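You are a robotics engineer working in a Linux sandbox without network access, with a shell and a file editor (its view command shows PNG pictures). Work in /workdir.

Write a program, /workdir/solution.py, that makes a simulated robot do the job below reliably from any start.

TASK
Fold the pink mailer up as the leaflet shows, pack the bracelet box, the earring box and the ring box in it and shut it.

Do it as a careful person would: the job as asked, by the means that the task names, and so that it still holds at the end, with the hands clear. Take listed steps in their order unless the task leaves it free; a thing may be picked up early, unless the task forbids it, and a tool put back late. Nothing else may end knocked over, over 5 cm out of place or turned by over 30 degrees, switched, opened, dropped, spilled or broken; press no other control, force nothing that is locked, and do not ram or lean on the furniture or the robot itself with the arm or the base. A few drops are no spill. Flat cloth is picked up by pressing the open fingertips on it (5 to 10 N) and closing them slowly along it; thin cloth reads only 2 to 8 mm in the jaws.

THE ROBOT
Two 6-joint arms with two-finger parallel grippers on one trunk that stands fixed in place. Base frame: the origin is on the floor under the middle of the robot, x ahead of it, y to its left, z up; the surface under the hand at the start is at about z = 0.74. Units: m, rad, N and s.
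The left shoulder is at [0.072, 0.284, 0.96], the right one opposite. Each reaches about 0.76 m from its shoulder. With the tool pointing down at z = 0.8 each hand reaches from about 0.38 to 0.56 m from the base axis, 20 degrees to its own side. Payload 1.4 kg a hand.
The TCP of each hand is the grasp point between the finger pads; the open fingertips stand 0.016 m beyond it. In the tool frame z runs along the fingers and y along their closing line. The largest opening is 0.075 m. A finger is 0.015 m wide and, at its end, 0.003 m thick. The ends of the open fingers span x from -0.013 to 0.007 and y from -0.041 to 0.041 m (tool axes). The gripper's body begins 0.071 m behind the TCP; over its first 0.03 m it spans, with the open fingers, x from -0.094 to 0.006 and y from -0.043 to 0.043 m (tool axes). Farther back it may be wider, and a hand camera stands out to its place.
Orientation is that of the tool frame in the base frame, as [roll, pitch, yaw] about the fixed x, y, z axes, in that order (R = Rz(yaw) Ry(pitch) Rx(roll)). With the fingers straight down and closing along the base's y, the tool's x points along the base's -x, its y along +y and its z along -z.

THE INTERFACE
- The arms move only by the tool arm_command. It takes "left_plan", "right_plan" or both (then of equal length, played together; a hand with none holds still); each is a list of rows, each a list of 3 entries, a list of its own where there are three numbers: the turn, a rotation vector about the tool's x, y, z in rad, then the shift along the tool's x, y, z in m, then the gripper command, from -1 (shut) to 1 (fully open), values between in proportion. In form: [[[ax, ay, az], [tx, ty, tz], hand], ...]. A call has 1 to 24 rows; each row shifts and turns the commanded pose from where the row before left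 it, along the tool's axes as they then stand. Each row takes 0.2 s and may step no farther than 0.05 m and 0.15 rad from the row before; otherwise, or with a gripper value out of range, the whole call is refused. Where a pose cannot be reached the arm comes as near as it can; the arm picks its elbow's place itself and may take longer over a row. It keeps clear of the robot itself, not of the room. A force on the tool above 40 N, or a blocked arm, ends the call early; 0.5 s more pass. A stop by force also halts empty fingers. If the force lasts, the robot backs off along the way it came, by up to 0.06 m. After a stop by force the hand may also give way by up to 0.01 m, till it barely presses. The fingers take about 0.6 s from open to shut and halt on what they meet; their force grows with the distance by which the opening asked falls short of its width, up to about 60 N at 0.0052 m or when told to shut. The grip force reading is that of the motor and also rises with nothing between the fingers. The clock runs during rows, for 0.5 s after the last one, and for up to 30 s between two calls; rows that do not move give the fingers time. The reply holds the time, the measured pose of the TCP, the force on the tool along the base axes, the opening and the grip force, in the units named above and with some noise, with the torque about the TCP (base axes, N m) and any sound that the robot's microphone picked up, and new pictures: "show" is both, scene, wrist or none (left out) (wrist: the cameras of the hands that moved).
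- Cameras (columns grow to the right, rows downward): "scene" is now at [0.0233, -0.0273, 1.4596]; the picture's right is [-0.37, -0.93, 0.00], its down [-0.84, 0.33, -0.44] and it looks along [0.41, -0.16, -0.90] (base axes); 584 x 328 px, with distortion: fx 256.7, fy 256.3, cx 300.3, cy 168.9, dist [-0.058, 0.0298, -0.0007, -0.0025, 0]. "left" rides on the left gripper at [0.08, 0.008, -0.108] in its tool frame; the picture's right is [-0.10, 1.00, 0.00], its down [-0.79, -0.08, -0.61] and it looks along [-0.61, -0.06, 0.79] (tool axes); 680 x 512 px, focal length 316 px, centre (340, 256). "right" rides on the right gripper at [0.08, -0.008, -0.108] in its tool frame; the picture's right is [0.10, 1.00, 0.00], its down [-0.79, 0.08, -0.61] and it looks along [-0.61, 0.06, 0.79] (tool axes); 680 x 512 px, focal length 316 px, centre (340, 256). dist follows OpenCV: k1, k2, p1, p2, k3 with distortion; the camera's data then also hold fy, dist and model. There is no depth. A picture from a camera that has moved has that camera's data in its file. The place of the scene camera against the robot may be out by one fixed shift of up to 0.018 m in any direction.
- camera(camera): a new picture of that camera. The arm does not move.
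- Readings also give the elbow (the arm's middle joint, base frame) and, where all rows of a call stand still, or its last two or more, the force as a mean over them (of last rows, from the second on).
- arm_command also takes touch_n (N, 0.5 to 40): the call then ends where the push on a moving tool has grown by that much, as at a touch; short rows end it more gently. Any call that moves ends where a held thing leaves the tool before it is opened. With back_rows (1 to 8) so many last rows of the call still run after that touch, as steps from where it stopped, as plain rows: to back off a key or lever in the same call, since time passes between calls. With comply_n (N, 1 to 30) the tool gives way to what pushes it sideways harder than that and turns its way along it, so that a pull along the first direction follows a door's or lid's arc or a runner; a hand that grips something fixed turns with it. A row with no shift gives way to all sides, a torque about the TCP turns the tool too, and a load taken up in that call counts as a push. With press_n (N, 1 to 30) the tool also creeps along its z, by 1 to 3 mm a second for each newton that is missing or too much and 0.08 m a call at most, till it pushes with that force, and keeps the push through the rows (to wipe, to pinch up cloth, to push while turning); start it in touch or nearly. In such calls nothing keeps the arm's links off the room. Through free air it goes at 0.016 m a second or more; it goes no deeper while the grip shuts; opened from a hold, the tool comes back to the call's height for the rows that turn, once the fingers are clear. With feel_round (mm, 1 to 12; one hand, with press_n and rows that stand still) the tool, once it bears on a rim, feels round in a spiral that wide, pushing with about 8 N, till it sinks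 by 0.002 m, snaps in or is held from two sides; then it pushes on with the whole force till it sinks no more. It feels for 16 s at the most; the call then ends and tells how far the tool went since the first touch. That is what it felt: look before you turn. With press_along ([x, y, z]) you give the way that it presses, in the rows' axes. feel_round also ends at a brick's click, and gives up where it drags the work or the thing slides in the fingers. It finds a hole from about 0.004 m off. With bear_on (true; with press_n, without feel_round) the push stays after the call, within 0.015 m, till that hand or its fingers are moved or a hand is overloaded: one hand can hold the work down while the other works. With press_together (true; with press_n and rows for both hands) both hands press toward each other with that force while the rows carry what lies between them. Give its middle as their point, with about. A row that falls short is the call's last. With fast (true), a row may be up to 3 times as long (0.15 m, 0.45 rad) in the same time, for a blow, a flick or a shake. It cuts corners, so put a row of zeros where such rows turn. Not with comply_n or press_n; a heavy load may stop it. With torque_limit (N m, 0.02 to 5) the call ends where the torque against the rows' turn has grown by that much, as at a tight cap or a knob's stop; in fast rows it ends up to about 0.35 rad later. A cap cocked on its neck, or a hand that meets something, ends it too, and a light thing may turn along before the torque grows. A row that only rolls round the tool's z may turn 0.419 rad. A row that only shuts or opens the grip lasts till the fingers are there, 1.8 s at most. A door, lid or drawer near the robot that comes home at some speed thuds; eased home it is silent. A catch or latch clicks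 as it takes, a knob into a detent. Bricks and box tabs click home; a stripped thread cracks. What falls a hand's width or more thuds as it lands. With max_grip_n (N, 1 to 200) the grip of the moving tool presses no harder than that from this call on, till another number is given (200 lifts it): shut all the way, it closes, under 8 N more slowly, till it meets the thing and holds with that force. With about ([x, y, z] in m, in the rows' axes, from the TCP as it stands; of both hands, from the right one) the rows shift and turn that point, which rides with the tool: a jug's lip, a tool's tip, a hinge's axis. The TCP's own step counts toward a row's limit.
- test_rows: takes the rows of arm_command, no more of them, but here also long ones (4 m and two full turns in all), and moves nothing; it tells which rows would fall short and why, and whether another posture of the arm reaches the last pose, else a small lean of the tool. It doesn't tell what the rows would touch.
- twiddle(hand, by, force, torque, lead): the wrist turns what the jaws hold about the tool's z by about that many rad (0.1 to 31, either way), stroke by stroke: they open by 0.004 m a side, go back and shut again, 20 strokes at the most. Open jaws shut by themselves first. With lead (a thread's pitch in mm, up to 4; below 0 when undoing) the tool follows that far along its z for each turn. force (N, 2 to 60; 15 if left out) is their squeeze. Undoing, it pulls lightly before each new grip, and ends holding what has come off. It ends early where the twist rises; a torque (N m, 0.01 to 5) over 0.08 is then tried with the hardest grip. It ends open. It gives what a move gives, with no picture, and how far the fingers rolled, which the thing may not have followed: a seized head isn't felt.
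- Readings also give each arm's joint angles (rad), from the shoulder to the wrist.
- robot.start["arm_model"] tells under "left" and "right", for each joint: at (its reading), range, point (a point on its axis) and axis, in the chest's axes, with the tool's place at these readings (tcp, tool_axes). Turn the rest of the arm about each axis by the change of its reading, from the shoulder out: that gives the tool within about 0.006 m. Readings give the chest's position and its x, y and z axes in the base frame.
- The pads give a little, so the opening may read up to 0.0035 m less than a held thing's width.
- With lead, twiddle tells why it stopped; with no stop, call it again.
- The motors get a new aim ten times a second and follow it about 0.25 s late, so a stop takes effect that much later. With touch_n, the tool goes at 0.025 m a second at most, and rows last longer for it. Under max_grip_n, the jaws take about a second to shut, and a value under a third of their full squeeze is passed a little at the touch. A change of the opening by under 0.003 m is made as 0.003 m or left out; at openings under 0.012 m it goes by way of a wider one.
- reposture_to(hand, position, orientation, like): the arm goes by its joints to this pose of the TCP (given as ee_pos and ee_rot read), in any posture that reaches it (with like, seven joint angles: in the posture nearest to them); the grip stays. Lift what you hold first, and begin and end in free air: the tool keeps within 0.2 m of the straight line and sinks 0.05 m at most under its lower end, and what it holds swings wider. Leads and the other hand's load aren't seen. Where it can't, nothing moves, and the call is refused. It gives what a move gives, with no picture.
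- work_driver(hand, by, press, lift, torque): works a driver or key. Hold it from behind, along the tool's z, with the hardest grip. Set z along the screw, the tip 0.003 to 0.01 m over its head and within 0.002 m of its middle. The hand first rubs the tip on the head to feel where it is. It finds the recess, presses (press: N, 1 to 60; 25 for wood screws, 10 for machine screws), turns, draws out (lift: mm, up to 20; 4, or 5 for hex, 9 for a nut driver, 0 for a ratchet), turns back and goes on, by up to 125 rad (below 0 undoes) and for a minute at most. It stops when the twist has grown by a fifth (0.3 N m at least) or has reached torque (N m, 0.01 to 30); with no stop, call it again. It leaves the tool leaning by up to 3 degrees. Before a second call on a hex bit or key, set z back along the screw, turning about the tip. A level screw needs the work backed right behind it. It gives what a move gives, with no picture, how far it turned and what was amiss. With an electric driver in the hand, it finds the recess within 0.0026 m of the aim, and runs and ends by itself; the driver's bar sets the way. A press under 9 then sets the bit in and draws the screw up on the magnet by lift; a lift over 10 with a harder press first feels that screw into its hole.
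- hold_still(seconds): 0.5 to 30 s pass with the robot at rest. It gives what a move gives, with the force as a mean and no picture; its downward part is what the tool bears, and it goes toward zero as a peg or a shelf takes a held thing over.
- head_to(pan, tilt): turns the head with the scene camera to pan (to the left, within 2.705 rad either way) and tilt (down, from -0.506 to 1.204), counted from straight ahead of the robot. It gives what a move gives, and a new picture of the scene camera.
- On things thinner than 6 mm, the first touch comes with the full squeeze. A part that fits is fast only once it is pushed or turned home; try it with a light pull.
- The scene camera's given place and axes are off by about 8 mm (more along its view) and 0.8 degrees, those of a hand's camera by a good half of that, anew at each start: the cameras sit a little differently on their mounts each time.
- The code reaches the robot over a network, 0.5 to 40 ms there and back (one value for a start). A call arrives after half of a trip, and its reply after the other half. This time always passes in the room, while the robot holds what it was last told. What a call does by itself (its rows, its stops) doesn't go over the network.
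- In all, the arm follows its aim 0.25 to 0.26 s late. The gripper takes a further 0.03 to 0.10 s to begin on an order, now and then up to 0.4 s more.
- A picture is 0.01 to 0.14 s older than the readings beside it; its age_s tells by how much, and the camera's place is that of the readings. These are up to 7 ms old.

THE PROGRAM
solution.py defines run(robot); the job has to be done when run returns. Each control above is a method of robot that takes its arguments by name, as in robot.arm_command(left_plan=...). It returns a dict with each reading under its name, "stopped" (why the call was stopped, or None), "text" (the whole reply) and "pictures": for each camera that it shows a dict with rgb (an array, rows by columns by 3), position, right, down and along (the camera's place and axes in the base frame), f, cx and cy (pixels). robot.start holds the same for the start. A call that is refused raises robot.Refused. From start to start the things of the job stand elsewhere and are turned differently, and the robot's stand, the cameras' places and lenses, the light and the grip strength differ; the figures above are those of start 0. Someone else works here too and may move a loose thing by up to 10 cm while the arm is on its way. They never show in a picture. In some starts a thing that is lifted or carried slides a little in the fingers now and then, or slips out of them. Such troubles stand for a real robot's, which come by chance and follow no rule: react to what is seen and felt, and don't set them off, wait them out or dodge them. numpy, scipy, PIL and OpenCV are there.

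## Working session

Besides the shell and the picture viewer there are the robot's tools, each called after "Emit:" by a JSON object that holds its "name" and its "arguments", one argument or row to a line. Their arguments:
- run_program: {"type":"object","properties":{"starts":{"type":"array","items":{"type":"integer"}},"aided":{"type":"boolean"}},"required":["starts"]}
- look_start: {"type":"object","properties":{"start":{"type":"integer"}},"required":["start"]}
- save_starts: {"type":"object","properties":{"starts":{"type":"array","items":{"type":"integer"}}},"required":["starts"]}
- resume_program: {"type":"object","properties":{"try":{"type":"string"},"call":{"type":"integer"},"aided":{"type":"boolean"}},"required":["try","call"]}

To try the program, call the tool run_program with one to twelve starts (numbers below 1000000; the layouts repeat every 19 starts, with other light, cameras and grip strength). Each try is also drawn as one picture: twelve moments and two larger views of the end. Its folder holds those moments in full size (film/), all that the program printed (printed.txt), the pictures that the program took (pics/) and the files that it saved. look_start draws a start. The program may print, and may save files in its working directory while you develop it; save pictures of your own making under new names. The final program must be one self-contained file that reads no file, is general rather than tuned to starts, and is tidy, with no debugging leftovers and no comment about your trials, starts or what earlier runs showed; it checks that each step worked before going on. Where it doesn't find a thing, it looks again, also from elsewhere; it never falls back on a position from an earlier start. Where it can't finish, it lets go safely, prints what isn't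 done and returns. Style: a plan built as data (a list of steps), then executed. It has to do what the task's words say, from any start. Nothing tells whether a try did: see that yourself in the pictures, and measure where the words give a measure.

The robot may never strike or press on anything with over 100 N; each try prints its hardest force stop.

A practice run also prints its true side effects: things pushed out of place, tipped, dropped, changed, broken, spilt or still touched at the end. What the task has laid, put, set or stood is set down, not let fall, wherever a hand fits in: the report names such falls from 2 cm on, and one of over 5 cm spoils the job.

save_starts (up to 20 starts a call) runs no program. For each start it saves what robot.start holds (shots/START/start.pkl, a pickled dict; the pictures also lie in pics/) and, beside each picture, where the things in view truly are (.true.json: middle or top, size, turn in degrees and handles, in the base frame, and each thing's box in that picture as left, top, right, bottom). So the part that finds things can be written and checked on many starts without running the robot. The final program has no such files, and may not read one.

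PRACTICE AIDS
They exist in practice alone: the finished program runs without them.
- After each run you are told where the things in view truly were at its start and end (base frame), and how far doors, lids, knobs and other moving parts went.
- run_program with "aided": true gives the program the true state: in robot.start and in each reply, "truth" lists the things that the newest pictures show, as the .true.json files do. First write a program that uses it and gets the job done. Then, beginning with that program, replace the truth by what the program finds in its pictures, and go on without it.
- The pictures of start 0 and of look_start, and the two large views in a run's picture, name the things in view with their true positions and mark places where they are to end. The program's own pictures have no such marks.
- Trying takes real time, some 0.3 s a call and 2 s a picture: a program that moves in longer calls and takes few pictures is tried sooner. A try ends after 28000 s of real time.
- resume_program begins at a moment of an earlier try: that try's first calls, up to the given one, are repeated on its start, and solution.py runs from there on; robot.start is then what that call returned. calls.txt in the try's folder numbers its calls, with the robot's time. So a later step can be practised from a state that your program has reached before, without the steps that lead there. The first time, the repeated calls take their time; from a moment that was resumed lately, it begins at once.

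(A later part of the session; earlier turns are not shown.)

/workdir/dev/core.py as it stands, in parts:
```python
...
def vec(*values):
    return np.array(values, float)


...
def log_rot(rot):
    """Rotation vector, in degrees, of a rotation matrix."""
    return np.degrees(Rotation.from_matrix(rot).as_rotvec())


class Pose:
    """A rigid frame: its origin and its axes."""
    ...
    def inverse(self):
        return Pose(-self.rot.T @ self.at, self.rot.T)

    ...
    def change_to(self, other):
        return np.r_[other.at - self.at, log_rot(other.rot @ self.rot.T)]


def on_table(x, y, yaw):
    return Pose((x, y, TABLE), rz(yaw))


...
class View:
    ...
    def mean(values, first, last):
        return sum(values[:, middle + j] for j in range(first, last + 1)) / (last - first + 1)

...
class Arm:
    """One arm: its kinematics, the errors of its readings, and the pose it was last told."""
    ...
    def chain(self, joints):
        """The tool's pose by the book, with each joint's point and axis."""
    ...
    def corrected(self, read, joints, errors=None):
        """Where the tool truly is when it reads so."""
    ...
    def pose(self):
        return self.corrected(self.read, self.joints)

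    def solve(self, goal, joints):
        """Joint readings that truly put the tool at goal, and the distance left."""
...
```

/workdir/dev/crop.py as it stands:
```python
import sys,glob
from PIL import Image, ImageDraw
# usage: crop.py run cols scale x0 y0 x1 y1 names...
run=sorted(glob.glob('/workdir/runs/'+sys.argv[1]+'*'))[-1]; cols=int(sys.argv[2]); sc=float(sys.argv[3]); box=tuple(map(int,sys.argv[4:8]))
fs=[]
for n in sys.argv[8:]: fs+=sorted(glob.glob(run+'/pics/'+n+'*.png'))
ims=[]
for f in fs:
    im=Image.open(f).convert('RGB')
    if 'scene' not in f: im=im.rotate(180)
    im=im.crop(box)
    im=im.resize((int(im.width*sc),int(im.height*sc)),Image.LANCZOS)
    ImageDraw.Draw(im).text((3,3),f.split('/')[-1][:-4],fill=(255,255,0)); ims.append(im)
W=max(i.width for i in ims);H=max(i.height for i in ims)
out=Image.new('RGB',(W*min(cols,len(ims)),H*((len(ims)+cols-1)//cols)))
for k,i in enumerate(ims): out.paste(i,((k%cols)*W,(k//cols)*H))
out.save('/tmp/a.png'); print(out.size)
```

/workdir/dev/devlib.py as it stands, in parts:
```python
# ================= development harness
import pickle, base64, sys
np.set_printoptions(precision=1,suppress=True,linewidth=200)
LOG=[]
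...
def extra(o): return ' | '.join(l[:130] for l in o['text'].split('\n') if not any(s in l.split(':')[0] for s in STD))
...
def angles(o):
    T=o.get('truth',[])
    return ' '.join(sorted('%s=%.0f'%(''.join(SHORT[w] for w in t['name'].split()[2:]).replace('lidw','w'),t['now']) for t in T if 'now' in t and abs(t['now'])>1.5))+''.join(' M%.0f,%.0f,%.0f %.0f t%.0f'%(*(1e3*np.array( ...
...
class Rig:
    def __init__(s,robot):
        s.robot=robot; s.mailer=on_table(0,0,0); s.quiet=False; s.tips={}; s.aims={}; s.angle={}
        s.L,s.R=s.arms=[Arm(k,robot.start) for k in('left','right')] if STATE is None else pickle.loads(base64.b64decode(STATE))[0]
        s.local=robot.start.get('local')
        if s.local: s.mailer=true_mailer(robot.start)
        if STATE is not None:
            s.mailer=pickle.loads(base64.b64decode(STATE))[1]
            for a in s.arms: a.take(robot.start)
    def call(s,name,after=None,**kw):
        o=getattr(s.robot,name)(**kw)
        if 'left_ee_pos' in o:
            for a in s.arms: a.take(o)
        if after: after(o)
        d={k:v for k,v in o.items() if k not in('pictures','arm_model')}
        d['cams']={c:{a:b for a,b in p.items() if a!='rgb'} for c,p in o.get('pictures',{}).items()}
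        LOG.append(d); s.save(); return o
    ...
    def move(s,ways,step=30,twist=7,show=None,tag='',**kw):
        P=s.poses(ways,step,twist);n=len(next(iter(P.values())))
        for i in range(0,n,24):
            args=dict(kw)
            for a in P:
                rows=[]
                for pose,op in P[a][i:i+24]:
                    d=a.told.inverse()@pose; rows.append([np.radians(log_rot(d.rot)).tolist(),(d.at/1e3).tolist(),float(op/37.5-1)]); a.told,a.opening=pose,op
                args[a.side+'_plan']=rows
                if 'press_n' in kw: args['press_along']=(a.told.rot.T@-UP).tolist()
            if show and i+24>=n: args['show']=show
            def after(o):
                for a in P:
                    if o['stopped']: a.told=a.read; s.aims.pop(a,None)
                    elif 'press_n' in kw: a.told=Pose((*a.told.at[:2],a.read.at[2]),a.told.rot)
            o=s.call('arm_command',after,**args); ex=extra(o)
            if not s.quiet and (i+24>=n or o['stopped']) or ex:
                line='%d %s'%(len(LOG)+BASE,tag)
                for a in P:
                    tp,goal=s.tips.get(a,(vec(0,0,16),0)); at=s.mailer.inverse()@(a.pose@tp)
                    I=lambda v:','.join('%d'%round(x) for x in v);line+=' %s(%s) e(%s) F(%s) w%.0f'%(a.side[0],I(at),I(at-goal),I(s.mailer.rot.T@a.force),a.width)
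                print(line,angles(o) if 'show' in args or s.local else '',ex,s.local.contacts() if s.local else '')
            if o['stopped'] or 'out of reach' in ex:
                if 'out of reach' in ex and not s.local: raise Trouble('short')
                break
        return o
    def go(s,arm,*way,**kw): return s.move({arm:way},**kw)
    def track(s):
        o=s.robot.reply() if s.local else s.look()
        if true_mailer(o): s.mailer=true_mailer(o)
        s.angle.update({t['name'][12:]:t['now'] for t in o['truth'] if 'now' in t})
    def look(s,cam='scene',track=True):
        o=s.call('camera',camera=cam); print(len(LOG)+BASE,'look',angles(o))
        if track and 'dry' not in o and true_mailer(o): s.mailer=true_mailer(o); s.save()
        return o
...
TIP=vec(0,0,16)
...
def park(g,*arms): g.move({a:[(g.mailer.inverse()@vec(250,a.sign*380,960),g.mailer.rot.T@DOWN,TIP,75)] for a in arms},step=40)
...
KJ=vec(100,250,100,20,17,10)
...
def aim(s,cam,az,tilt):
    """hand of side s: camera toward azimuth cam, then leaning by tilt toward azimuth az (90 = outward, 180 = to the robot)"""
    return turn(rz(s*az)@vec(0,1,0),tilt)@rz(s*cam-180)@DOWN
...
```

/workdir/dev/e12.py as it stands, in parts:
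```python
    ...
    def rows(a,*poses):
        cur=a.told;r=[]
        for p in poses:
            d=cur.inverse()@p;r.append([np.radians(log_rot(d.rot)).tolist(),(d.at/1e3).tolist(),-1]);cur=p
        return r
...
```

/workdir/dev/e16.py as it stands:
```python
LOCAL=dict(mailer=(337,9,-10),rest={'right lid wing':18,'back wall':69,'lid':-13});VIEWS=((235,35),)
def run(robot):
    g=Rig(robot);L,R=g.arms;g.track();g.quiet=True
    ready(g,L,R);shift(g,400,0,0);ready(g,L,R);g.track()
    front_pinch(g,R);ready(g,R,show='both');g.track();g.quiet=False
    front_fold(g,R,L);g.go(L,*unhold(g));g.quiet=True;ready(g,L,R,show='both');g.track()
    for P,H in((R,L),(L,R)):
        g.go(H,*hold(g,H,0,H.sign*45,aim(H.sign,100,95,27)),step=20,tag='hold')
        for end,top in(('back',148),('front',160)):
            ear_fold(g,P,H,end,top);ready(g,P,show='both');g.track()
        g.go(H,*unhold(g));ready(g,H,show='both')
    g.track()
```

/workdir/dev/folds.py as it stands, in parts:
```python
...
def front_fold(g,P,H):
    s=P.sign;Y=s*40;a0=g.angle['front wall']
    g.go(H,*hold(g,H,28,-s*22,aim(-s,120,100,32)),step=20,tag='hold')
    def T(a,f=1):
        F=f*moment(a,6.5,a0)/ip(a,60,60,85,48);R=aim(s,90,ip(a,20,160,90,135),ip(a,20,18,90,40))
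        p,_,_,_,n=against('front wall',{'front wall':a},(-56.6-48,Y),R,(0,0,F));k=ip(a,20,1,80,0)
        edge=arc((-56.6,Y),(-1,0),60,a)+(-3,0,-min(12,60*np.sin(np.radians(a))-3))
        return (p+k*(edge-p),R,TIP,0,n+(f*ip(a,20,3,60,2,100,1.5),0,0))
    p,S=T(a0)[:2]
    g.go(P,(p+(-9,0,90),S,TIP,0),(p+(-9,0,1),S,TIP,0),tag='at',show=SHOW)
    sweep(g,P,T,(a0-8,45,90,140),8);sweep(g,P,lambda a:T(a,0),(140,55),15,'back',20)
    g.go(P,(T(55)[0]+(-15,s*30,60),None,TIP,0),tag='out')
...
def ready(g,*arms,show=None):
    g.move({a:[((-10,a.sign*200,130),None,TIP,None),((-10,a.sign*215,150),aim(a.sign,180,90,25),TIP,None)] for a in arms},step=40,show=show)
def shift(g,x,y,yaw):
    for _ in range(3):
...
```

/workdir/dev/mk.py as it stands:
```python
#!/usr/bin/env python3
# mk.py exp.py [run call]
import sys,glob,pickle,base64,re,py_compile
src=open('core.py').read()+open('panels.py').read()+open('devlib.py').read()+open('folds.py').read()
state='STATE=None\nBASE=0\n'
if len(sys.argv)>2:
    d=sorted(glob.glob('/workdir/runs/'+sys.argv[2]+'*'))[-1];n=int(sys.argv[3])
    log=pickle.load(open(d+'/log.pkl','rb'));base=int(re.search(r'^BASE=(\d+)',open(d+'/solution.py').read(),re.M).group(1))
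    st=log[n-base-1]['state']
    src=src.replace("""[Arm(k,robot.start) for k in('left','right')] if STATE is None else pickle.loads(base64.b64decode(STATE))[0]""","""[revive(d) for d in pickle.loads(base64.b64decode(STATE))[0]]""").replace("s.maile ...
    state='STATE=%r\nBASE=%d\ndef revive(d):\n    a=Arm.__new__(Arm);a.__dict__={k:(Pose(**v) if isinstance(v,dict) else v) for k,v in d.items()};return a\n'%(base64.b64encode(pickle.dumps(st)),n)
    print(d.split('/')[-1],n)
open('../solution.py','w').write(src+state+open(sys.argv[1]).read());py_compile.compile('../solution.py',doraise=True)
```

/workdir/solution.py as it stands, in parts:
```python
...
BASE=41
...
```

```bash
cd /workdir/dev; python3 crop.py 029 2 1.6 160 120 520 400 086_right 088_right
```

```text
(1152, 448)
```

View /tmp/a.png

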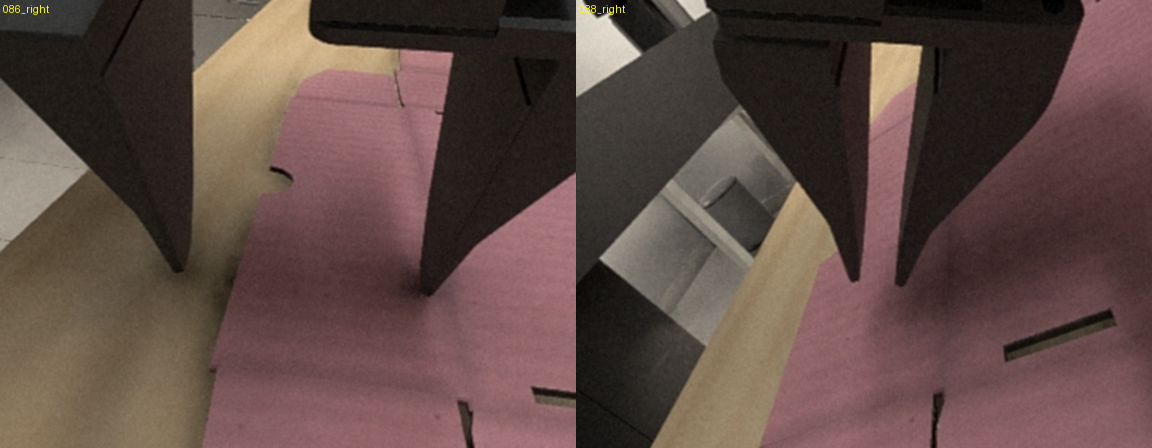

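```bash
cd /workdir/dev; cat > ana.py <<'E'
import pickle,glob,re,numpy as np,core
from core import *
exec(open('/workdir/dev/panels.py').read())
np.set_printoptions(precision=1,suppress=True,linewidth=200)
def revive(d):
    a=Arm.__new__(Arm);a.__dict__={k:(Pose(**v) if isinstance(v,dict) else v) for k,v in d.items()};return a
def load(run):
    d=sorted(glob.glob('/workdir/runs/'+run+'*'))[-1];base=int(re.search(r'^BASE=(\d+)',open(d+'/solution.py').read(),re.M).group(1))
    out={}
    for i,o in enumerate(pickle.load(open(d+'/log.pkl','rb'))):
        o['arms']=[revive(x) for x in o['state'][0]];o['M']=Pose(**o['state'][1]);o['dir']=d;out[base+i+1]=o
    return out
E
python3 - <<'E'
from ana import *
L=load('029')
for n in(62,63,64,65):
    o=L[n];a=o['arms'][1];I=o['M'].inverse();w=a.width
    T=a.corrected(a.told,a.joints)
    print(n,'fingers',[I@(a.pose@(0,s*w/2,16)) for s in(1,-1)],'told',[I@(T@(0,s*w/2,16)) for s in(1,-1)],a.joints)
E
```

```text
62 fingers [array([-129.2,  -46.3,   11.8]), array([-60.2, -45.2,  13.8])] told [array([-123.7,  -45. ,    5. ]), array([-54.7, -45. ,   8. ])] [ 46.5  25.6 125.5  13.   76.8 -48.4]
63 fingers [array([-134.8,  -49.7,    2.4]), array([-65.8, -48.8,   3.6])] told [array([-142. ,  -57.3,   -8.5]), array([-73. , -58.1, -10. ])] [ 46.6  26.8 126.9  11.1  76.7 -48.1]
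64 fingers [array([-120.7,  -49.2,    1.8]), array([-73. , -48.4,   3.4])] told [array([-131.4,  -57.5,   -8.8]), array([-83.7, -58. ,  -9.8])] [ 46.7  27.  126.7  10.7  77.4 -48.3]
65 fingers [array([-81.8, -48.6,  15.8]), array([-74.2, -48.2,   9.4])] told [array([-78.3, -47.6,  10.5]), array([-70.6, -47.4,   4.2])] [ 34.3  61.9  70.3  74.5  55.2 -66.2]
```

```bash
cd /workdir/dev; python3 - <<'E'
from ana import *
np.set_printoptions(precision=2)
def ik(a,T,q):
    q=q.copy()
    for _ in range(8):
        b,P,A=a.chain(q);q=q+np.linalg.solve(np.r_[np.radians(np.cross(A,b.at-P)).T,A.T],b.change_to(T))
    return q
D=[];rows=[]
for run in('009','010','011','012','013','014','015','016','017','018','019','020','021','023','024','025','026','028','029'):
    try: L=load(run)
    except Exception as e: continue
    prev=None
    for n,o in L.items():
        if 'left_ee_pos' not in o: continue
        for i,a in enumerate(o['arms']):
            D.append(a.chain(a.joints)[0].change_to(a.read))
            qt=ik(a,a.told,a.joints);qm=ik(a,a.read,a.joints)
            if prev and not o['stopped'] and a.pose.at[2]>790 and np.abs(qt-prev[i]).max()>1 and np.linalg.norm(a.force)<9: rows.append(np.r_[i,qt-qm,qt-prev[i],a.joints])
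            o.setdefault('qt',[]).append(qt)
        prev=o['qt']
D=np.array(D);print('book-read',D.mean(0),D.std(0),np.abs(D).max(0));R=np.array(rows);print(len(R))
for j in range(6):
    for i in(0,1):
        r=R[R[:,0]==i];p=r[r[:,7+j]>1,1+j];m=r[r[:,7+j]<-1,1+j]
        print('joint',j,'arm',i,'up',len(p),np.percentile(p,(10,50,90)),'down',len(m),np.percentile(m,(10,50,90)))
E
```

```text
book-read [-0.17 -0.09 -0.   -0.    0.   -0.  ] [0.28 0.26 0.27 0.05 0.06 0.06] [0.95 0.84 0.85 0.18 0.19 0.18]
114
joint 0 arm 0 up 8 [-0.87 -0.09  0.3 ] down 19 [-0.53 -0.08  0.3 ]
joint 0 arm 1 up 27 [-0.15  0.03  0.28] down 53 [-0.16  0.04  0.53]
joint 1 arm 0 up 4 [0.09 2.29 4.54] down 24 [-0.44  0.    5.62]
joint 1 arm 1 up 27 [-0.77  0.16  0.57] down 53 [-0.76 -0.15  0.25]
joint 2 arm 0 up 14 [-5.4  -0.12  0.34] down 15 [-3.51  0.05  0.68]
joint 2 arm 1 up 36 [-0.53 -0.15  0.55] down 45 [-0.66 -0.17  1.03]
joint 3 arm 0 up 18 [-1.13  0.53  8.16] down 9 [-0.32  0.16  7.21]
joint 3 arm 1 up 47 [-1.46  0.26  0.7 ] down 31 [-2.8  -0.02  0.46]
joint 4 arm 0 up 9 [-0.57  0.28  3.74] down 14 [-0.44  0.39  3.37]
joint 4 arm 1 up 29 [-0.31  0.3   1.81] down 33 [-0.5  -0.18  1.24]
joint 5 arm 0 up 7 [-0.04  0.28  3.22] down 21 [-0.89 -0.44 -0.06]
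joint 5 arm 1 up 30 [-0.14  0.3   1.47] down 49 [-0.66 -0.15  0.85]
```

```bash
cd /workdir/dev; cat > e17.py <<'E'
def run(robot):
    g=Rig(robot);g.quiet=True;g.mailer=on_table(400,0,0);out=[]
    def send(Q):
        args={}
        for a in g.arms:
            rows=[]
            for q in Q[a]:
                pose=a.chain(q)[0];d=a.told.inverse()@pose;rows.append([np.radians(log_rot(d.rot)).tolist(),(d.at/1e3).tolist(),1.0]);a.told=pose
            args[a.side+'_plan']=rows
        o=g.call('arm_command',**args)
        if extra(o): print(extra(o))
    def ik(a,T,q):
        q=q.copy()
        for _ in range(8):
            b,P,A=a.chain(q);q=q+np.linalg.solve(np.r_[np.radians(np.cross(A,b.at-P)).T,A.T],b.change_to(T))
        return q
    park(g,*g.arms)
    for k,(p,c) in enumerate([((-60,200,110),(180,90,0)),((-90,170,100),(90,90,18)),((100,190,100),(180,180,28)),((90,190,120),(180,90,60)),((0,160,110),(180,180,20)),((0,170,100),(255,90,40))]):
        g.move({a:[(vec(*p)*(1,a.sign,1),aim(a.sign,*c),TIP,75)] for a in g.arms})
        Q0={a:ik(a,a.told,a.joints) for a in g.arms}
        for name,seq in(('up',(-1,-2,-1,0)),('down',(1,2,1,0)),('up',(-1,-2,-1.5,-1,-.5,0)),('dither',(1,1,-.8,-.8,.6,.6,-.4,-.4,.2,.2,0)),('+.2',(.2,)),('+.4',(.4,)),('+.6',(.6,)),('+.8',(.8,))):
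            send({a:[Q0[a]+x for x in seq] for a in g.arms})
            for i,a in enumerate(g.arms): out.append((k,name,i,Q0[a],Q0[a]+seq[-1]-ik(a,a.read,a.joints),a.force,a.told.at-a.read.at))
        g.aims={}
    pickle.dump(out,open('fr.pkl','wb'))
E
./mk.py e17.py
```

```text
(no output)
```

Emit:
{"name": "run_program", "arguments": {
  "starts": [13,5],
  "aided": true
}}

```text
start 13: the program ran to its end; ended at 81 s after 55 calls; force stops 0; side effects: none; picture: runs/030_start13/film.png
truly, at the start (base frame, m): pink mailer middle [0.421, 0.005, 0.741], turned -97.0 degrees; bracelet box middle [0.419, -0.299, 0.749], turned 132.0 degrees; pink mailer inside top [0.425, 0.005, 0.743], turned -97.0 degrees; earring box middle [0.318, -0.262, 0.749], turned -94.0 degrees; ring box middle [0.395, 0.36, 0.75], turned -80.0 degrees; pink mailer left front ear middle [0.35, 0.129, 0.741], turned to -0.0 degrees (shut 90.0, open 0.0); pink mailer right wall top middle [0.403, -0.152, 0.741], turned to 0.0 degrees (shut 90.0, open 0.0); pink mailer right inner wall middle [0.399, -0.185, 0.741], turned to 0.0 degrees (shut 90.0, open 0.0); pink mailer right outer wall middle [0.407, -0.118, 0.741], turned to -0.0 degrees (shut 90.0, open 0.0); pink mailer right front ear middle [0.323, -0.099, 0.741], turned to -0.0 degrees (shut 90.0, open 0.0); pink mailer front wall middle [0.335, 0.015, 0.741], turned to 0.0 degrees (shut 90.0, open 0.0); pink mailer left outer wall middle [0.436, 0.128, 0.741], turned to -0.0 degrees (shut 90.0, open 0.0); pink mailer left wall top middle [0.44, 0.162, 0.741], turned to 0.0 degrees (shut 90.0, open 0.0); pink mailer right back ear middle [0.493, -0.119, 0.741], turned to 0.0 degrees (shut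 90.0, open 0.0); pink mailer left inner wall middle [0.444, 0.195, 0.741], turned to 0.0 degrees (shut 90.0, open 0.0); pink mailer left back ear middle [0.52, 0.109, 0.741], turned to 0.0 degrees (shut 90.0, open 0.0)
truly, at the end (base frame, m): pink mailer middle [0.421, 0.005, 0.741], turned -97.0 degrees; bracelet box middle [0.419, -0.299, 0.749], turned 132.0 degrees; pink mailer inside top [0.425, 0.005, 0.743], turned -97.0 degrees; earring box middle [0.318, -0.262, 0.749], turned -94.0 degrees; ring box middle [0.395, 0.36, 0.75], turned -80.0 degrees; pink mailer right inner wall middle [0.399, -0.185, 0.741], turned to 0.0 degrees (shut 90.0, open 0.0); pink mailer left wall top middle [0.44, 0.162, 0.741], turned to 0.0 degrees (shut 90.0, open 0.0); pink mailer right wall top middle [0.403, -0.152, 0.741], turned to 0.0 degrees (shut 90.0, open 0.0); pink mailer left inner wall middle [0.444, 0.195, 0.741], turned to 0.0 degrees (shut 90.0, open 0.0); pink mailer left outer wall middle [0.436, 0.128, 0.741], turned to -0.0 degrees (shut 90.0, open 0.0); pink mailer left front ear middle [0.35, 0.129, 0.741], turned to -0.0 degrees (shut 90.0, open 0.0); pink mailer right outer wall middle [0.407, -0.118, 0.741], turned to -0.0 degrees (shut 90.0, open 0.0); pink mailer right front ear middle [0.323, -0.099, 0.741], turned to -0.0 degrees (shut 90.0, open 0.0); pink mailer right back ear middle [0.493, -0.119, 0.741], turned to 0.0 degrees (shut 90.0, open 0.0); pink mailer left back ear middle [0.52, 0.109, 0.741], turned to 0.0 degrees (shut 90.0, open 0.0); pink mailer front wall middle [0.335, 0.015, 0.741], turned to 0.0 degrees (shut 90.0, open 0.0)
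truly, parts that move: pink mailer left front ear turns from 90 (shut) to 0 (open) degrees: -0 at the start, -0 to -0 on the way, -0 at the end; pink mailer right wall top turns from 90 (shut) to 0 (open) degrees: 0 at the start, 0 to 0 on the way, 0 at the end; pink mailer right inner wall turns from 90 (shut) to 0 (open) degrees: 0 at the start, 0 to 0 on the way, 0 at the end; pink mailer right outer wall turns from 90 (shut) to 0 (open) degrees: -0 at the start, -0 to -0 on the way, -0 at the end; pink mailer right front ear turns from 90 (shut) to 0 (open) degrees: -0 at the start, -0 to -0 on the way, -0 at the end; pink mailer front wall turns from 90 (shut) to 0 (open) degrees: 0 at the start, 0 to 0 on the way, 0 at the end; pink mailer left outer wall turns from 90 (shut) to 0 (open) degrees: -0 at the start, -0 to -0 on the way, -0 at the end; pink mailer left wall top turns from 90 (shut) to 0 (open) degrees: 0 at the start, 0 to 0 on the way, 0 at the end

start 5: the program ran to its end; ended at 80 s after 55 calls; force stops 0; side effects: none; picture: runs/030_start5/film.png
truly, at the start (base frame, m): pink mailer middle [0.308, -0.196, 0.741], turned -74.0 degrees; bracelet box middle [0.381, -0.471, 0.749], turned 53.0 degrees; pink mailer inside top [0.312, -0.195, 0.743], turned -74.0 degrees; earring box middle [0.257, -0.435, 0.749], turned -73.0 degrees; ring box middle [0.346, 0.205, 0.75], turned -99.0 degrees; pink mailer left inner wall middle [0.257, -0.012, 0.741], turned to 0.0 degrees (shut 90.0, open 0.0); pink mailer left wall top middle [0.266, -0.044, 0.741], turned to 0.0 degrees (shut 90.0, open 0.0); pink mailer left outer wall middle [0.275, -0.076, 0.741], turned to -0.0 degrees (shut 90.0, open 0.0); pink mailer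 left back ear middle [0.36, -0.062, 0.741], turned to 0.0 degrees (shut 90.0, open 0.0); pink mailer left front ear middle [0.195, -0.108, 0.741], turned to -0.0 degrees (shut 90.0, open 0.0); pink mailer left lid wing middle [0.447, -0.048, 0.741], turned to 0.0 degrees (shut 90.0, open 0.0); pink mailer right front ear middle [0.257, -0.329, 0.741], turned to -0.0 degrees (shut 90.0, open 0.0); pink mailer right wall top middle [0.351, -0.348, 0.741], turned to 0.0 degrees (shut 90.0, open 0.0); pink mailer right inner wall middle [0.36, -0.38, 0.741], turned to 0.0 degrees (shut 90.0, open 0.0); pink mailer back wall middle [0.392, -0.172, 0.741], turned to -0.0 degrees (shut 90.0, open 0.0); pink mailer right outer wall middle [0.342, -0.315, 0.741], turned to -0.0 degrees (shut 90.0, open 0.0)
truly, at the end (base frame, m): pink mailer middle [0.308, -0.196, 0.741], turned -74.0 degrees; bracelet box middle [0.381, -0.471, 0.749], turned 53.0 degrees; pink mailer inside top [0.312, -0.195, 0.743], turned -74.0 degrees; earring box middle [0.257, -0.435, 0.749], turned -73.0 degrees; ring box middle [0.346, 0.205, 0.75], turned -99.0 degrees; pink mailer back wall middle [0.392, -0.172, 0.741], turned to -0.0 degrees (shut 90.0, open 0.0); pink mailer lid middle [0.474, -0.149, 0.741], turned to -0.0 degrees (shut 90.0, open 0.0); pink mailer right back ear middle [0.422, -0.283, 0.741], turned to 0.0 degrees (shut 90.0, open 0.0); pink mailer left back ear middle [0.36, -0.062, 0.741], turned to 0.0 degrees (shut 90.0, open 0.0); pink mailer right lid wing middle [0.503, -0.25, 0.741], turned to 0.0 degrees (shut 90.0, open 0.0); pink mailer left lid wing middle [0.447, -0.048, 0.741], turned to 0.0 degrees (shut 90.0, open 0.0); pink mailer right outer wall middle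 [0.342, -0.315, 0.741], turned to -0.0 degrees (shut 90.0, open 0.0); pink mailer left outer wall middle [0.275, -0.076, 0.741], turned to -0.0 degrees (shut 90.0, open 0.0); pink mailer front wall middle [0.225, -0.219, 0.741], turned to 0.0 degrees (shut 90.0, open 0.0); pink mailer tuck flap middle [0.553, -0.127, 0.741], turned to -0.0 degrees (shut 90.0, open 0.0); pink mailer right wall top middle [0.351, -0.348, 0.741], turned to 0.0 degrees (shut 90.0, open 0.0)
truly, parts that move: pink mailer left inner wall turns from 90 (shut) to 0 (open) degrees: 0 at the start, 0 to 0 on the way, 0 at the end; pink mailer left wall top turns from 90 (shut) to 0 (open) degrees: 0 at the start, 0 to 0 on the way, 0 at the end; pink mailer left outer wall turns from 90 (shut) to 0 (open) degrees: -0 at the start, -0 to -0 on the way, -0 at the end; pink mailer left back ear turns from 90 (shut) to 0 (open) degrees: 0 at the start, 0 to 0 on the way, 0 at the end; pink mailer left front ear turns from 90 (shut) to 0 (open) degrees: -0 at the start, -0 to -0 on the way, -0 at the end; pink mailer left lid wing turns from 90 (shut) to 0 (open) degrees: 0 at the start, 0 to 0 on the way, 0 at the end; pink mailer right front ear turns from 90 (shut) to 0 (open) degrees: -0 at the start, -0 to -0 on the way, -0 at the end; pink mailer right wall top turns from 90 (shut) to 0 (open) degrees: 0 at the start, 0 to 0 on the way, 0 at the end
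```

```bash
cd /workdir/dev; python3 - <<'E'
import pickle,numpy as np
np.set_printoptions(precision=2,suppress=True,linewidth=200,floatmode='fixed',sign=' ')
for st in(13,5):
    D=pickle.load(open(f'/workdir/runs/030_start{st}/fr.pkl','rb'));E=np.array([d[4] for d in D]).reshape(6,8,2,6)
    for i in(0,1):
        f=(E[:,0,i]-E[:,1,i])/2;b=(E[:,0,i]+E[:,1,i])/2
        print(st,i,'fric',f.mean(0),'sd',f.std(0),'slow-fast',(E[:,2,i]-E[:,0,i]).mean(0));print('     bias',b.mean(0),'sd',b.std(0),'dither-bias',(E[:,3,i]-b).mean(0))
    if st==13: print((E[:,0,1]+E[:,1,1])/2);print((E[:,0,1]-E[:,1,1])/2);print(E[1,:,1])
E
```

```text
13 0 fric [ 0.05  0.13  0.08  0.15  0.31  0.21] sd [ 0.03  0.10  0.18  0.15  0.05  0.12] slow-fast [-0.08  0.14 -0.15  0.15 -0.07 -0.20]
     bias [ 0.05  0.03 -0.16  0.10 -0.07  0.02] sd [ 0.06  0.10  0.18  0.13  0.13  0.09] dither-bias [-0.11  0.01  0.02 -0.02 -0.09 -0.17]
13 1 fric [ 0.07  0.23 -0.04  0.25  0.26  0.25] sd [ 0.06  0.07  0.11  0.10  0.06  0.13] slow-fast [ 0.00 -0.12  0.11 -0.18  0.13  0.05]
     bias [ 0.02  0.09 -0.23  0.23  0.01 -0.07] sd [ 0.10  0.21  0.23  0.25  0.13  0.19] dither-bias [-0.06 -0.19  0.17 -0.23  0.03  0.10]
[[ 0.07 -0.02 -0.00 -0.00  0.10  0.07]
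 [-0.14  0.00 -0.14  0.13 -0.15 -0.24]
 [ 0.05  0.14 -0.37  0.42  0.12  0.02]
 [ 0.02  0.50 -0.67  0.70 -0.13 -0.39]
 [-0.03  0.11 -0.18  0.05 -0.08 -0.06]
 [ 0.18 -0.19 -0.02  0.08  0.18  0.17]]
[[ 0.06  0.30 -0.14  0.32  0.31  0.38]
 [ 0.03  0.20 -0.04  0.34  0.21  0.21]
 [ 0.03  0.18 -0.00  0.27  0.14  0.13]
 [-0.00  0.27 -0.19  0.31  0.27  0.09]
 [ 0.17  0.12  0.15  0.06  0.30  0.21]
 [ 0.13  0.30 -0.04  0.16  0.30  0.46]]
[[-0.11  0.20 -0.18  0.47  0.07 -0.03]
 [-0.17 -0.20 -0.10 -0.21 -0.36 -0.45]
 [ 0.14  0.07  0.04  0.17  0.49  0.26]
 [ 0.01  0.12 -0.16 -0.15  0.19  0.06]
 [ 0.03  0.15 -0.29  0.16  0.25  0.31]
 [ 0.01  0.28 -0.24  0.23  0.37  0.02]
 [ 0.25  0.38 -0.34  0.32  0.55  0.29]
 [ 0.05  0.30 -0.41  0.32  0.28  0.42]]
5 0 fric [ 0.03  0.15  0.13  0.13  0.32  0.34] sd [ 0.07  0.06  0.14  0.15  0.09  0.04] slow-fast [-0.05 -0.02 -0.08 -0.01 -0.06 -0.11]
     bias [ 0.04  0.04 -0.06  0.01  0.00  0.04] sd [ 0.09  0.14  0.23  0.15  0.08  0.15] dither-bias [-0.13 -0.16  0.17 -0.17 -0.14 -0.05]
5 1 fric [ 0.08  0.21 -0.01  0.18  0.31  0.39] sd [ 0.04  0.04  0.14  0.18  0.09  0.08] slow-fast [-0.02  0.14 -0.02 -0.09  0.05 -0.02]
     bias [ 0.05 -0.22 -0.04  0.05 -0.10 -0.02] sd [ 0.15  0.09  0.28  0.16  0.10  0.18] dither-bias [-0.07  0.08  0.10 -0.24  0.03 -0.06]
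```

```bash
cd /workdir/dev; python3 - <<'E'
from ana import *
np.set_printoptions(precision=2,suppress=True,linewidth=200,floatmode='fixed',sign=' ')
for st in(13,5):
    D=pickle.load(open(f'/workdir/runs/030_start{st}/fr.pkl','rb'));L=load(f'030_start{st}')
    n=[2+9*k+1+j for k in range(6) for j in range(8)];off=[0,0,0,0,.2,.4,.6,.8]
    E=np.array([[D[2*m+i][3]+off[m%8]-L[c]['arms'][i].joints for i in(0,1)] for m,c in enumerate(n)]).reshape(6,8,2,6)
    P=np.array([d[6] for d in D]).reshape(6,8,2,3);F=np.array([d[5] for d in D]).reshape(6,8,2,3)
    for i in(0,1):
        f=(E[:,0,i]-E[:,1,i])/2;b=(E[:,0,i]+E[:,1,i])/2
        print(st,i,'fric',f.mean(0),'sd',f.std(0),'slow-fast',(E[:,2,i]-E[:,0,i]).mean(0));print('     bias',b.mean(0),'sd',b.std(0),'rms pos',np.sqrt((P[:,:4,i]**2).sum(-1).mean(0)))
    if st==13: print(np.c_[E[1,:,1],P[1,:,1],F[1,:,1]]);print(np.c_[E[3,:,1],P[3,:,1],F[3,:,1]])
L=load('029');a=L[62]['arms'][1];print(a.chain(a.joints)[0].change_to(a.told),a.read.change_to(a.told),a.force)
q=a.joints.copy()
for _ in range(8):
    b,P,A=a.chain(q);q=q+np.linalg.solve(np.r_[np.radians(np.cross(A,b.at-P)).T,A.T],b.change_to(a.told))
print(q-a.joints)
E
```

```text
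13 0 fric [ 0.06  0.13  0.08  0.14  0.32  0.21] sd [ 0.02  0.08  0.12  0.08  0.04  0.09] slow-fast [-0.11  0.13 -0.13  0.14 -0.04 -0.15]
     bias [ 0.07 -0.00 -0.13  0.10 -0.07  0.04] sd [ 0.04  0.08  0.12  0.09  0.11  0.06] rms pos [ 1.58  2.88  1.73  1.02]
13 1 fric [ 0.06  0.25 -0.04  0.25  0.26  0.24] sd [ 0.06  0.08  0.15  0.12  0.09  0.16] slow-fast [-0.01 -0.16  0.11 -0.18  0.11  0.09]
     bias [ 0.01  0.05 -0.17  0.21  0.01 -0.08] sd [ 0.09  0.19  0.18  0.22  0.14  0.18] rms pos [ 1.75  2.34  1.41  1.62]
[[-0.13  0.18 -0.11  0.47  0.05  0.02 -0.81 -1.18 -0.35 -2.80 -2.20  1.60]
 [-0.19 -0.22 -0.11 -0.22 -0.35 -0.50  1.99  1.02  1.45 -1.40  1.20 -1.60]
 [ 0.10  0.06  0.12  0.18  0.45  0.19 -0.91 -1.18 -0.65 -1.50 -1.00  0.20]
 [-0.01  0.06 -0.11 -0.16  0.17  0.14  1.49  0.12  0.15 -0.50 -0.90 -0.70]
 [ 0.01  0.03 -0.19  0.04  0.25  0.34  0.80 -0.19  0.42 -4.20 -3.30 -0.70]
 [-0.01  0.18 -0.16  0.24  0.39  0.13  0.50 -0.91 -0.39  1.60 -0.30  1.00]
 [ 0.19  0.38 -0.31  0.38  0.59  0.33  0.09 -0.36 -0.45  1.60  1.20  1.60]
 [-0.02  0.35 -0.39  0.35  0.28  0.42  0.58 -0.23  0.21 -0.30 -1.50  2.60]]
[[ 0.01  0.80 -0.86  1.05  0.18 -0.34 -0.65 -0.13 -2.07 -0.90 -0.10  3.00]
 [ 0.01  0.05 -0.18  0.20 -0.45 -0.45  0.65  0.57  0.93 -8.50  3.20  0.90]
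 [ 0.01  0.17 -0.18  0.20  0.47  0.46 -0.25 -0.23 -1.47  2.30 -0.50  0.40]
 [-0.11 -0.12  0.23 -0.21 -0.10 -0.05  0.45 -0.23  0.23  5.70 -2.10 -0.50]
 [ 0.03  0.08 -0.26  0.05  0.10  0.03  0.67 -0.29  0.02 -4.10  1.10  1.30]
 [ 0.12  0.28 -0.69  0.60  0.30  0.12  0.57  0.33  0.34 -8.30  2.20  1.10]
 [ 0.03  0.48 -0.78  0.85  0.27 -0.25  0.16 -0.26 -0.62  3.40 -2.10  0.50]
 [ 0.00  0.28 -0.58  0.48  0.30 -0.05  0.73 -0.17 -0.17  8.30 -3.60 -2.30]]
5 0 fric [ 0.04  0.17  0.11  0.16  0.32  0.34] sd [ 0.07  0.08  0.13  0.14  0.10  0.04] slow-fast [-0.08 -0.06 -0.06 -0.01 -0.08 -0.11]
     bias [ 0.07  0.01 -0.07  0.01  0.01  0.08] sd [ 0.11  0.15  0.22  0.14  0.13  0.17] rms pos [ 2.41  2.76  1.76  1.10]
5 1 fric [ 0.05  0.21  0.01  0.15  0.29  0.38] sd [ 0.05  0.06  0.13  0.20  0.09  0.07] slow-fast [-0.00  0.17 -0.06 -0.03  0.04 -0.04]
     bias [ 0.03 -0.22 -0.06  0.09 -0.08 -0.04] sd [ 0.14  0.11  0.30  0.18  0.05  0.16] rms pos [ 1.96  3.79  1.14  1.44]
[ 4.91  0.90 -6.54 -1.21 -0.84 -1.05] [ 5.10  1.44 -6.23 -1.10 -0.84 -0.99] [ 0.20 -1.80  1.80]
[ 0.29  1.87 -1.04 -0.73  1.75  0.92]
```

```bash
cd /workdir/dev; python3 - <<'E'
s=open('devlib.py').read()
s=s.replace("""                for a in P:
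                    if o['stopped']: a.told=a.read; s.aims.pop(a,None)
                    elif 'press_n' in kw: a.told=Pose((*a.told.at[:2],a.read.at[2]),a.told.rot)
""","""                for a in s.arms:
                    if o['stopped']: a.told=a.read; s.aims.pop(a,None); a.stale=True
""")
s=s.replace("    def go(s,arm","""    def resync(s,*arms):
        if s.local: return
        for a in arms:
            a.told=a.read;a.stale=False;s.aims.pop(a,None);t=time.time()
            o=s.call('reposture_to',hand=a.side,position=(a.told.at/1e3).tolist(),orientation=Rotation.from_matrix(a.told.rot).as_euler('xyz').tolist(),like=np.insert(np.radians(a.joints),2,0).tolist())
            print('resync',a.side,o['time_s'],a.read.change_to(a.told),extra(o))
    def go(s,arm""").replace("import pickle, base64, sys","import pickle, base64, sys, time")
s=s.replace("print(len(LOG)+BASE,'look',angles(o))","print(len(LOG)+BASE,'look',angles(o))").replace("        if after: after(o)\n","        if after: after(o)\n        s.angle.update({t['name'][12:]:t['now'] for t in o.get('truth',[]) if 'now' in t and o.get('pictures')})\n")
open('devlib.py','w').write(s)
s=open('folds.py').read()
s=s.replace("for a in arms},step=40,show=show)","for a in arms},step=40,show=show)\n    g.resync(*[a for a in arms if getattr(a,'stale',0)])")
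s=s.replace("g.angle['front wall']\n","g.angle.get('front wall',15)\n")
open('folds.py','w').write(s)
s=open('e16.py').read()
s=s.replace("g.track();g.quiet=True\n","g.angle={'back wall':68,'lid':-13};g.resync(L,R);g.track();g.quiet=True\n",1).replace("g.quiet=True;ready(g,L,R,show='both');g.track()","g.quiet=True;g.angle['front wall']=68;ready(g,L,R,show='both');g.track()")
open('e16.py','w').write(s)
E
./mk.py e16.py 028 41
```

```text
028_start13 41
```

Emit:
{"name": "resume_program", "arguments": {
  "try": "028_start13",
  "call": 41,
  "aided": true
}}

```text
start 13: the program crashed; ended at 160 s after 31 calls; force stops 0; side effects: order box is still touched; picture: runs/031_start13/film.png
truly, at the start (base frame, m): pink mailer middle [0.421, 0.005, 0.741], turned -97.0 degrees; bracelet box middle [0.419, -0.299, 0.749], turned 132.0 degrees; pink mailer inside top [0.425, 0.005, 0.743], turned -97.0 degrees; earring box middle [0.318, -0.262, 0.749], turned -94.0 degrees; ring box middle [0.395, 0.36, 0.75], turned -80.0 degrees; pink mailer left front ear middle [0.35, 0.129, 0.741], turned to -0.0 degrees (shut 90.0, open 0.0); pink mailer right wall top middle [0.403, -0.152, 0.741], turned to 0.0 degrees (shut 90.0, open 0.0); pink mailer right inner wall middle [0.399, -0.185, 0.741], turned to 0.0 degrees (shut 90.0, open 0.0); pink mailer right outer wall middle [0.407, -0.118, 0.741], turned to -0.0 degrees (shut 90.0, open 0.0); pink mailer right front ear middle [0.323, -0.099, 0.741], turned to -0.0 degrees (shut 90.0, open 0.0); pink mailer front wall middle [0.335, 0.015, 0.741], turned to 0.0 degrees (shut 90.0, open 0.0); pink mailer left outer wall middle [0.436, 0.128, 0.741], turned to -0.0 degrees (shut 90.0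, open 0.0); pink mailer left wall top middle [0.44, 0.162, 0.741], turned to 0.0 degrees (shut 90.0, open 0.0); pink mailer right back ear middle [0.493, -0.119, 0.741], turned to 0.0 degrees (shut 90.0, open 0.0); pink mailer left inner wall middle [0.444, 0.195, 0.741], turned to 0.0 degrees (shut 90.0, open 0.0); pink mailer left back ear middle [0.52, 0.109, 0.741], turned to 0.0 degrees (shut 90.0, open 0.0)
truly, at the end (base frame, m): pink mailer middle [0.371, 0.001, 0.741], turned -95.0 degrees; bracelet box middle [0.419, -0.299, 0.749], turned 132.0 degrees; pink mailer inside top [0.375, 0.001, 0.743], turned -95.0 degrees; ring box middle [0.395, 0.36, 0.75], turned -80.0 degrees; pink mailer back wall middle [0.445, -0.004, 0.767], turned to 54.9 degrees (shut 90.0, open 0.0); pink mailer left outer wall middle [0.381, 0.125, 0.742], turned to 0.0 degrees (shut 90.0, open 0.0); pink mailer left back ear middle [0.453, 0.11, 0.765], turned to -1.3 degrees (shut 90.0, open 0.0); pink mailer front wall middle [0.284, 0.008, 0.744], turned to 4.3 degrees (shut 90.0, open 0.0); pink mailer left wall top middle [0.383, 0.159, 0.742], turned to -0.0 degrees (shut 90.0, open 0.0); pink mailer right front ear middle [0.276, -0.106, 0.744], turned to 0.0 degrees (shut 90.0, open 0.0); pink mailer left front ear middle [0.294, 0.123, 0.744], turned to 0.2 degrees (shut 90.0, open 0.0); pink mailer lid middle [0.503, -0.009, 0.828], turned to -13.2 degrees (shut 90.0, open 0.0); pink mailer left lid wing middle [0.512, 0.095, 0.828], turned to 0.1 degrees (shut 90.0, open 0.0); pink mailer left inner wall middle [0.386, 0.192, 0.742], turned to -0.0 degrees (shut 90.0, open 0.0); pink mailer right back ear middle [0.435, -0.119, 0.765], turned to -1.2 degrees (shut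 90.0, open 0.0); pink mailer right outer wall middle [0.361, -0.122, 0.742], turned to 0.3 degrees (shut 90.0, open 0.0)
truly, parts that move: pink mailer left front ear turns from 90 (shut) to 0 (open) degrees: -0 at the start, -0 to 0.2 on the way, 0.2 at the end; pink mailer right wall top turns from 90 (shut) to 0 (open) degrees: 0 at the start, 0 to 0 on the way, -0 at the end; pink mailer right inner wall turns from 90 (shut) to 0 (open) degrees: 0 at the start, 0 to 0 on the way, -0 at the end; pink mailer right outer wall turns from 90 (shut) to 0 (open) degrees: -0 at the start, -0 to 0.7 on the way, 0.3 at the end; pink mailer right front ear turns from 90 (shut) to 0 (open) degrees: -0 at the start, -0 to -0 on the way, 0 at the end; pink mailer front wall turns from 90 (shut) to 0 (open) degrees: 0 at the start, 0 to 4.3 on the way, 4.3 at the end; pink mailer left outer wall turns from 90 (shut) to 0 (open) degrees: -0 at the start, -0 to 0.1 on the way, 0 at the end; pink mailer left wall top turns from 90 (shut) to 0 (open) degrees: 0 at the start, 0 to 0 on the way, -0 at the end
resync left 103.8 [-0.6  0.6 -0.3  0.1 -0.   0.2] 
resync right 104.5 [-0.2 -0.2  0.1  0.   0.   0. ] 
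44 look Rw=19 M337,9,741 -10 t0
46 look Rw=19 M337,9,741 -10 t0
51 look Rw=19 b=57 lid=-13 M359,5,741 -6 t0
56 look Rw=19 b=56 M371,3,741 -4 t0
61 look Rw=19 b=56 M375,2,741 -4 t0
63 look Rw=19 M375,2,741 -4 t0
70 look Rw=19 M371,1,741 -5 t0
71 hold l(22,27,2) e(-6,5,-5) F(2,3,20) w0   
72 at r(-130,-39,82) e(-1,1,76) F(1,2,1) w0 b=55 f=4 lid=-13 M371,1,741 -5 t0 right hand out of reach, approached as far as the arm can: row 15 (row 15: the arm would meet the robot's body; short by 0.017 m a 
Traceback (most recent call last):
  File "solution.py", line 611, in run
    front_fold(g,R,L);g.go(L,*unhold(g));g.quiet=True;g.angle['front wall']=68;ready(g,L,R,show='both');g.track()
    ~~~~~~~~~~^^^^^^^
  File "solution.py", line 546, in front_fold
    g.go(P,(p+(-9,0,90),S,TIP,0),(p+(-9,0,1),S,TIP,0),tag='at',show=SHOW)
    ~~~~^^^^^^^^^^^^^^^^^^^^^^^^^^^^^^^^^^^^^^^^^^^^^^^^^^^^^^^^^^^^^^^^^
  File "solution.py", line 427, in go
    def go(s,arm,*way,**kw): return s.move({arm:way},**kw)
                                    ~~~~~~^^^^^^^^^^^^^^^^
  File "solution.py", line 418, in move
    if 'out of reach' in ex and not s.local: raise Trouble('short')
                                             ^^^^^^^^^^^^^^^^^^^^^^
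<run_path>.Trouble: short
```

```bash
cd /workdir/dev; python3 - <<'E'
from ana import *
L=load('031')
for n in list(range(47,51))+list(range(52,56))+[64,65,66,67]:
    o=L[n]
    print(n,*[(a.pose@(0,0,16),a.corrected(a.told,a.joints)@(0,0,16)-a.pose@(0,0,16),a.force,round(a.width)) for a in o['arms'][(n>60):]])
E
ls ../runs/031_start13/pics | grep right.png | tail -4 | head -2 | sed 's/.png//' | xargs python3 crop.py 031 2 1.3 160 120 520 400 
```

```text
47 (array([348.4,  82.1, 753.7]), array([ 1.6,  0.8, -1.7]), array([0.7, 0.6, 2.7]), 0) (array([323.4, -64. , 753. ]), array([ 0.6, -0.9, -1.1]), array([ 0. , -0.4,  3.1]), 0)
48 (array([345.5,  85. , 743.1]), array([-10.2,  11.1,  -9.4]), array([-3.4,  1.7, 17.2]), 0) (array([320.8, -66.8, 743.8]), array([-13.2, -13.3, -10.6]), array([-3.2, -1.7, 17.9]), 0)
49 (array([366.3,  82.3, 741.5]), array([16.8,  6.3, -9.2]), array([-3.5,  3.1, 27. ]), 0) (array([361.1, -74.7, 742.4]), array([ 22.6, -12.8,  -9.6]), array([-2.5, -0.3, 21.9]), 0)
50 (array([399.1,  99.3, 819. ]), array([0.9, 0.7, 1. ]), array([ 0.6, -1.2, -3.3]), 0) (array([399.2, -99. , 819.2]), array([ 0.9, -1.1,  0.8]), array([ 3. ,  1.7, -2.3]), 0)
52 (array([367.1,  79.7, 753.9]), array([-0.3, -0.4, -1.9]), array([-2.6,  1.3,  2.1]), 0) (array([350.7, -69.2, 753.3]), array([ 0.3, -0.7, -1.3]), array([-0.3, -0.7,  2.1]), 0)
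53 (array([361.9,  82.5, 743.1]), array([-10.7,  10.2, -10.2]), array([ 0.6,  0.4, 15.9]), 0) (array([346.9, -71.5, 743.2]), array([-12.6, -12.6, -10.3]), array([-0.9, -1.5, 20.7]), 0)
54 (array([368.6,  83.5, 741.8]), array([14.4,  5. , -9.4]), array([-1.9,  3.1, 25.9]), 0) (array([360.6, -75.4, 742.5]), array([ 23.1, -12.2,  -9.6]), array([-1.6, -0.3, 19.7]), 0)
55 (array([398.9, 100.2, 819.1]), array([ 1. , -0.2,  0.9]), array([ 0.3, -1. , -2.9]), 0) (array([399.1, -99.7, 818.9]), array([ 0.9, -0.3,  1.1]), array([ 1.1,  1.4, -3.7]), 0)
64 (array([281.7, -37.7, 746.3]), array([0.9, 1. , 0.2]), array([-1.9, -3.5,  2.9]), 69)
65 (array([277.7, -39.8, 740.5]), array([-11.8, -10.9,  -9.6]), array([ 2. , -1.2, 27.5]), 69)
66 (array([279.1, -38.6, 740.7]), array([-13.2, -12. ,  -9.8]), array([-1.4, -2.1, 27.6]), 61)
67 (array([290.9, -39.8, 756.7]), array([ 5.5, -1.5, -8.3]), array([-2.9, -1.4,  5.7]), 37)
(936, 364)
```

View /tmp/a.png

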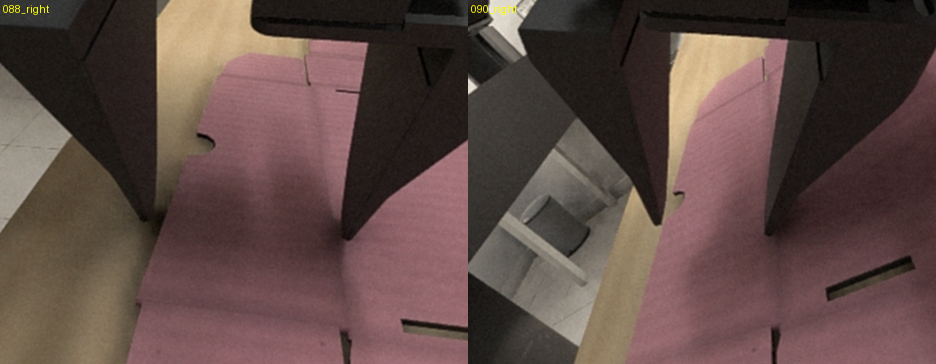

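```bash
cd /workdir/dev; cat >> ana.py <<'E'
def ik(a,T,q):
    q=q.copy()
    for _ in range(8):
        b,P,A=a.chain(q);q=q+np.linalg.solve(np.r_[np.radians(np.cross(A,b.at-P)).T,A.T],b.change_to(T))
    return q
E
python3 - <<'E'
from ana import *
np.set_printoptions(precision=2,floatmode='fixed',sign=' ')
L=load('031');KJ=vec(100,250,100,20,17,10)
for n in(47,48,49,53,54,65,66,67,71):
    o=L[n]
    for a in o['arms']:
        if abs(a.force[2])<5: continue
        b,P,A=a.chain(a.joints);J=np.r_[np.cross(A,(b.at-P)/1e3).T,A.T];dq=ik(a,a.told,a.joints)-a.joints
        tau=-J.T@np.r_[a.force,o[a.side+'_torque']]
        print(n,a.side[0],'dq',dq,'tau',tau,'model F',-np.linalg.solve(J.T,KJ*np.radians(dq))[:3],'read',a.force)
print([l for l in L[49]['text'].split('\n') if 'press' in l or 'short' in l])
E
```

```text
48 l dq [ 0.10  0.94  0.27  2.12  1.61 -0.09] tau [-0.19  4.91  1.92 -0.08  0.67 -0.19] model F [-9.05  4.35 10.58] read [-3.40  1.70 17.20]
48 r dq [ 0.05  1.00  0.28  2.81  0.79 -0.23] tau [-0.24  5.04  2.23  0.38  0.45 -0.17] model F [-8.67 -6.33 11.89] read [-3.20 -1.70 17.90]
49 l dq [-0.06  1.33  0.20 -3.72  3.87 -1.57] tau [ 0.19  8.20  3.31 -0.55  1.05 -0.43] model F [-9.19  6.12 21.04] read [-3.50  3.10 27.00]
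49 r dq [-0.10  1.13 -0.15 -3.12  6.48 -2.98] tau [-0.45  6.88  3.11 -0.27  1.40 -0.45] model F [-10.46  -5.84  17.39] read [-2.50 -0.30 21.90]
53 l dq [ 0.05  0.98  0.60  1.50  1.14  0.03] tau [ 0.30  5.46  3.48  0.80  0.40 -0.03] model F [-6.61  3.31 11.77] read [  0.60   0.40  15.90]
53 r dq [-0.08  0.98  0.31  2.57  0.96  0.08] tau [ 0.16  6.59  3.68  0.81  0.40 -0.00] model F [-9.01 -4.86 10.87] read [-0.90 -1.50 20.70]
54 l dq [ 0.17  1.22  0.43 -3.78  3.64 -1.12] tau [ 0.55  8.11  3.68 -0.26  0.88 -0.37] model F [-5.50  5.94 19.88] read [-1.90  3.10 25.90]
54 r dq [-0.16  0.96  0.48 -4.15  6.14 -2.81] tau [-0.29  6.29  3.01 -0.16  1.24 -0.35] model F [-2.82 -2.64 16.96] read [-1.60 -0.30 19.70]
65 r dq [ 0.12  1.35  0.31  1.71 -0.32  0.98] tau [ 0.62  8.19  4.96  0.51  0.11  0.07] model F [ -8.56 -11.21  16.93] read [ 2.00 -1.20 27.50]
66 r dq [ 0.24  1.06  0.94  1.31 -0.32  0.87] tau [ 0.05  8.39  4.45  0.50 -0.21  0.12] model F [-2.44 -5.13 14.07] read [-1.40 -2.10 27.60]
67 r dq [ 0.09  0.36  0.15 -1.66  1.57 -1.00] tau [-0.38  1.23 -0.49 -1.24  0.36 -0.30] model F [-1.25 -0.93  5.00] read [-2.90 -1.40  5.70]
71 l dq [ 0.19  1.33  0.47  2.82  2.49 -0.23] tau [ 1.50  8.13  4.75  0.98  0.51 -0.09] model F [-12.35   7.01  12.59] read [  2.00   3.00  20.50]
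[]
```

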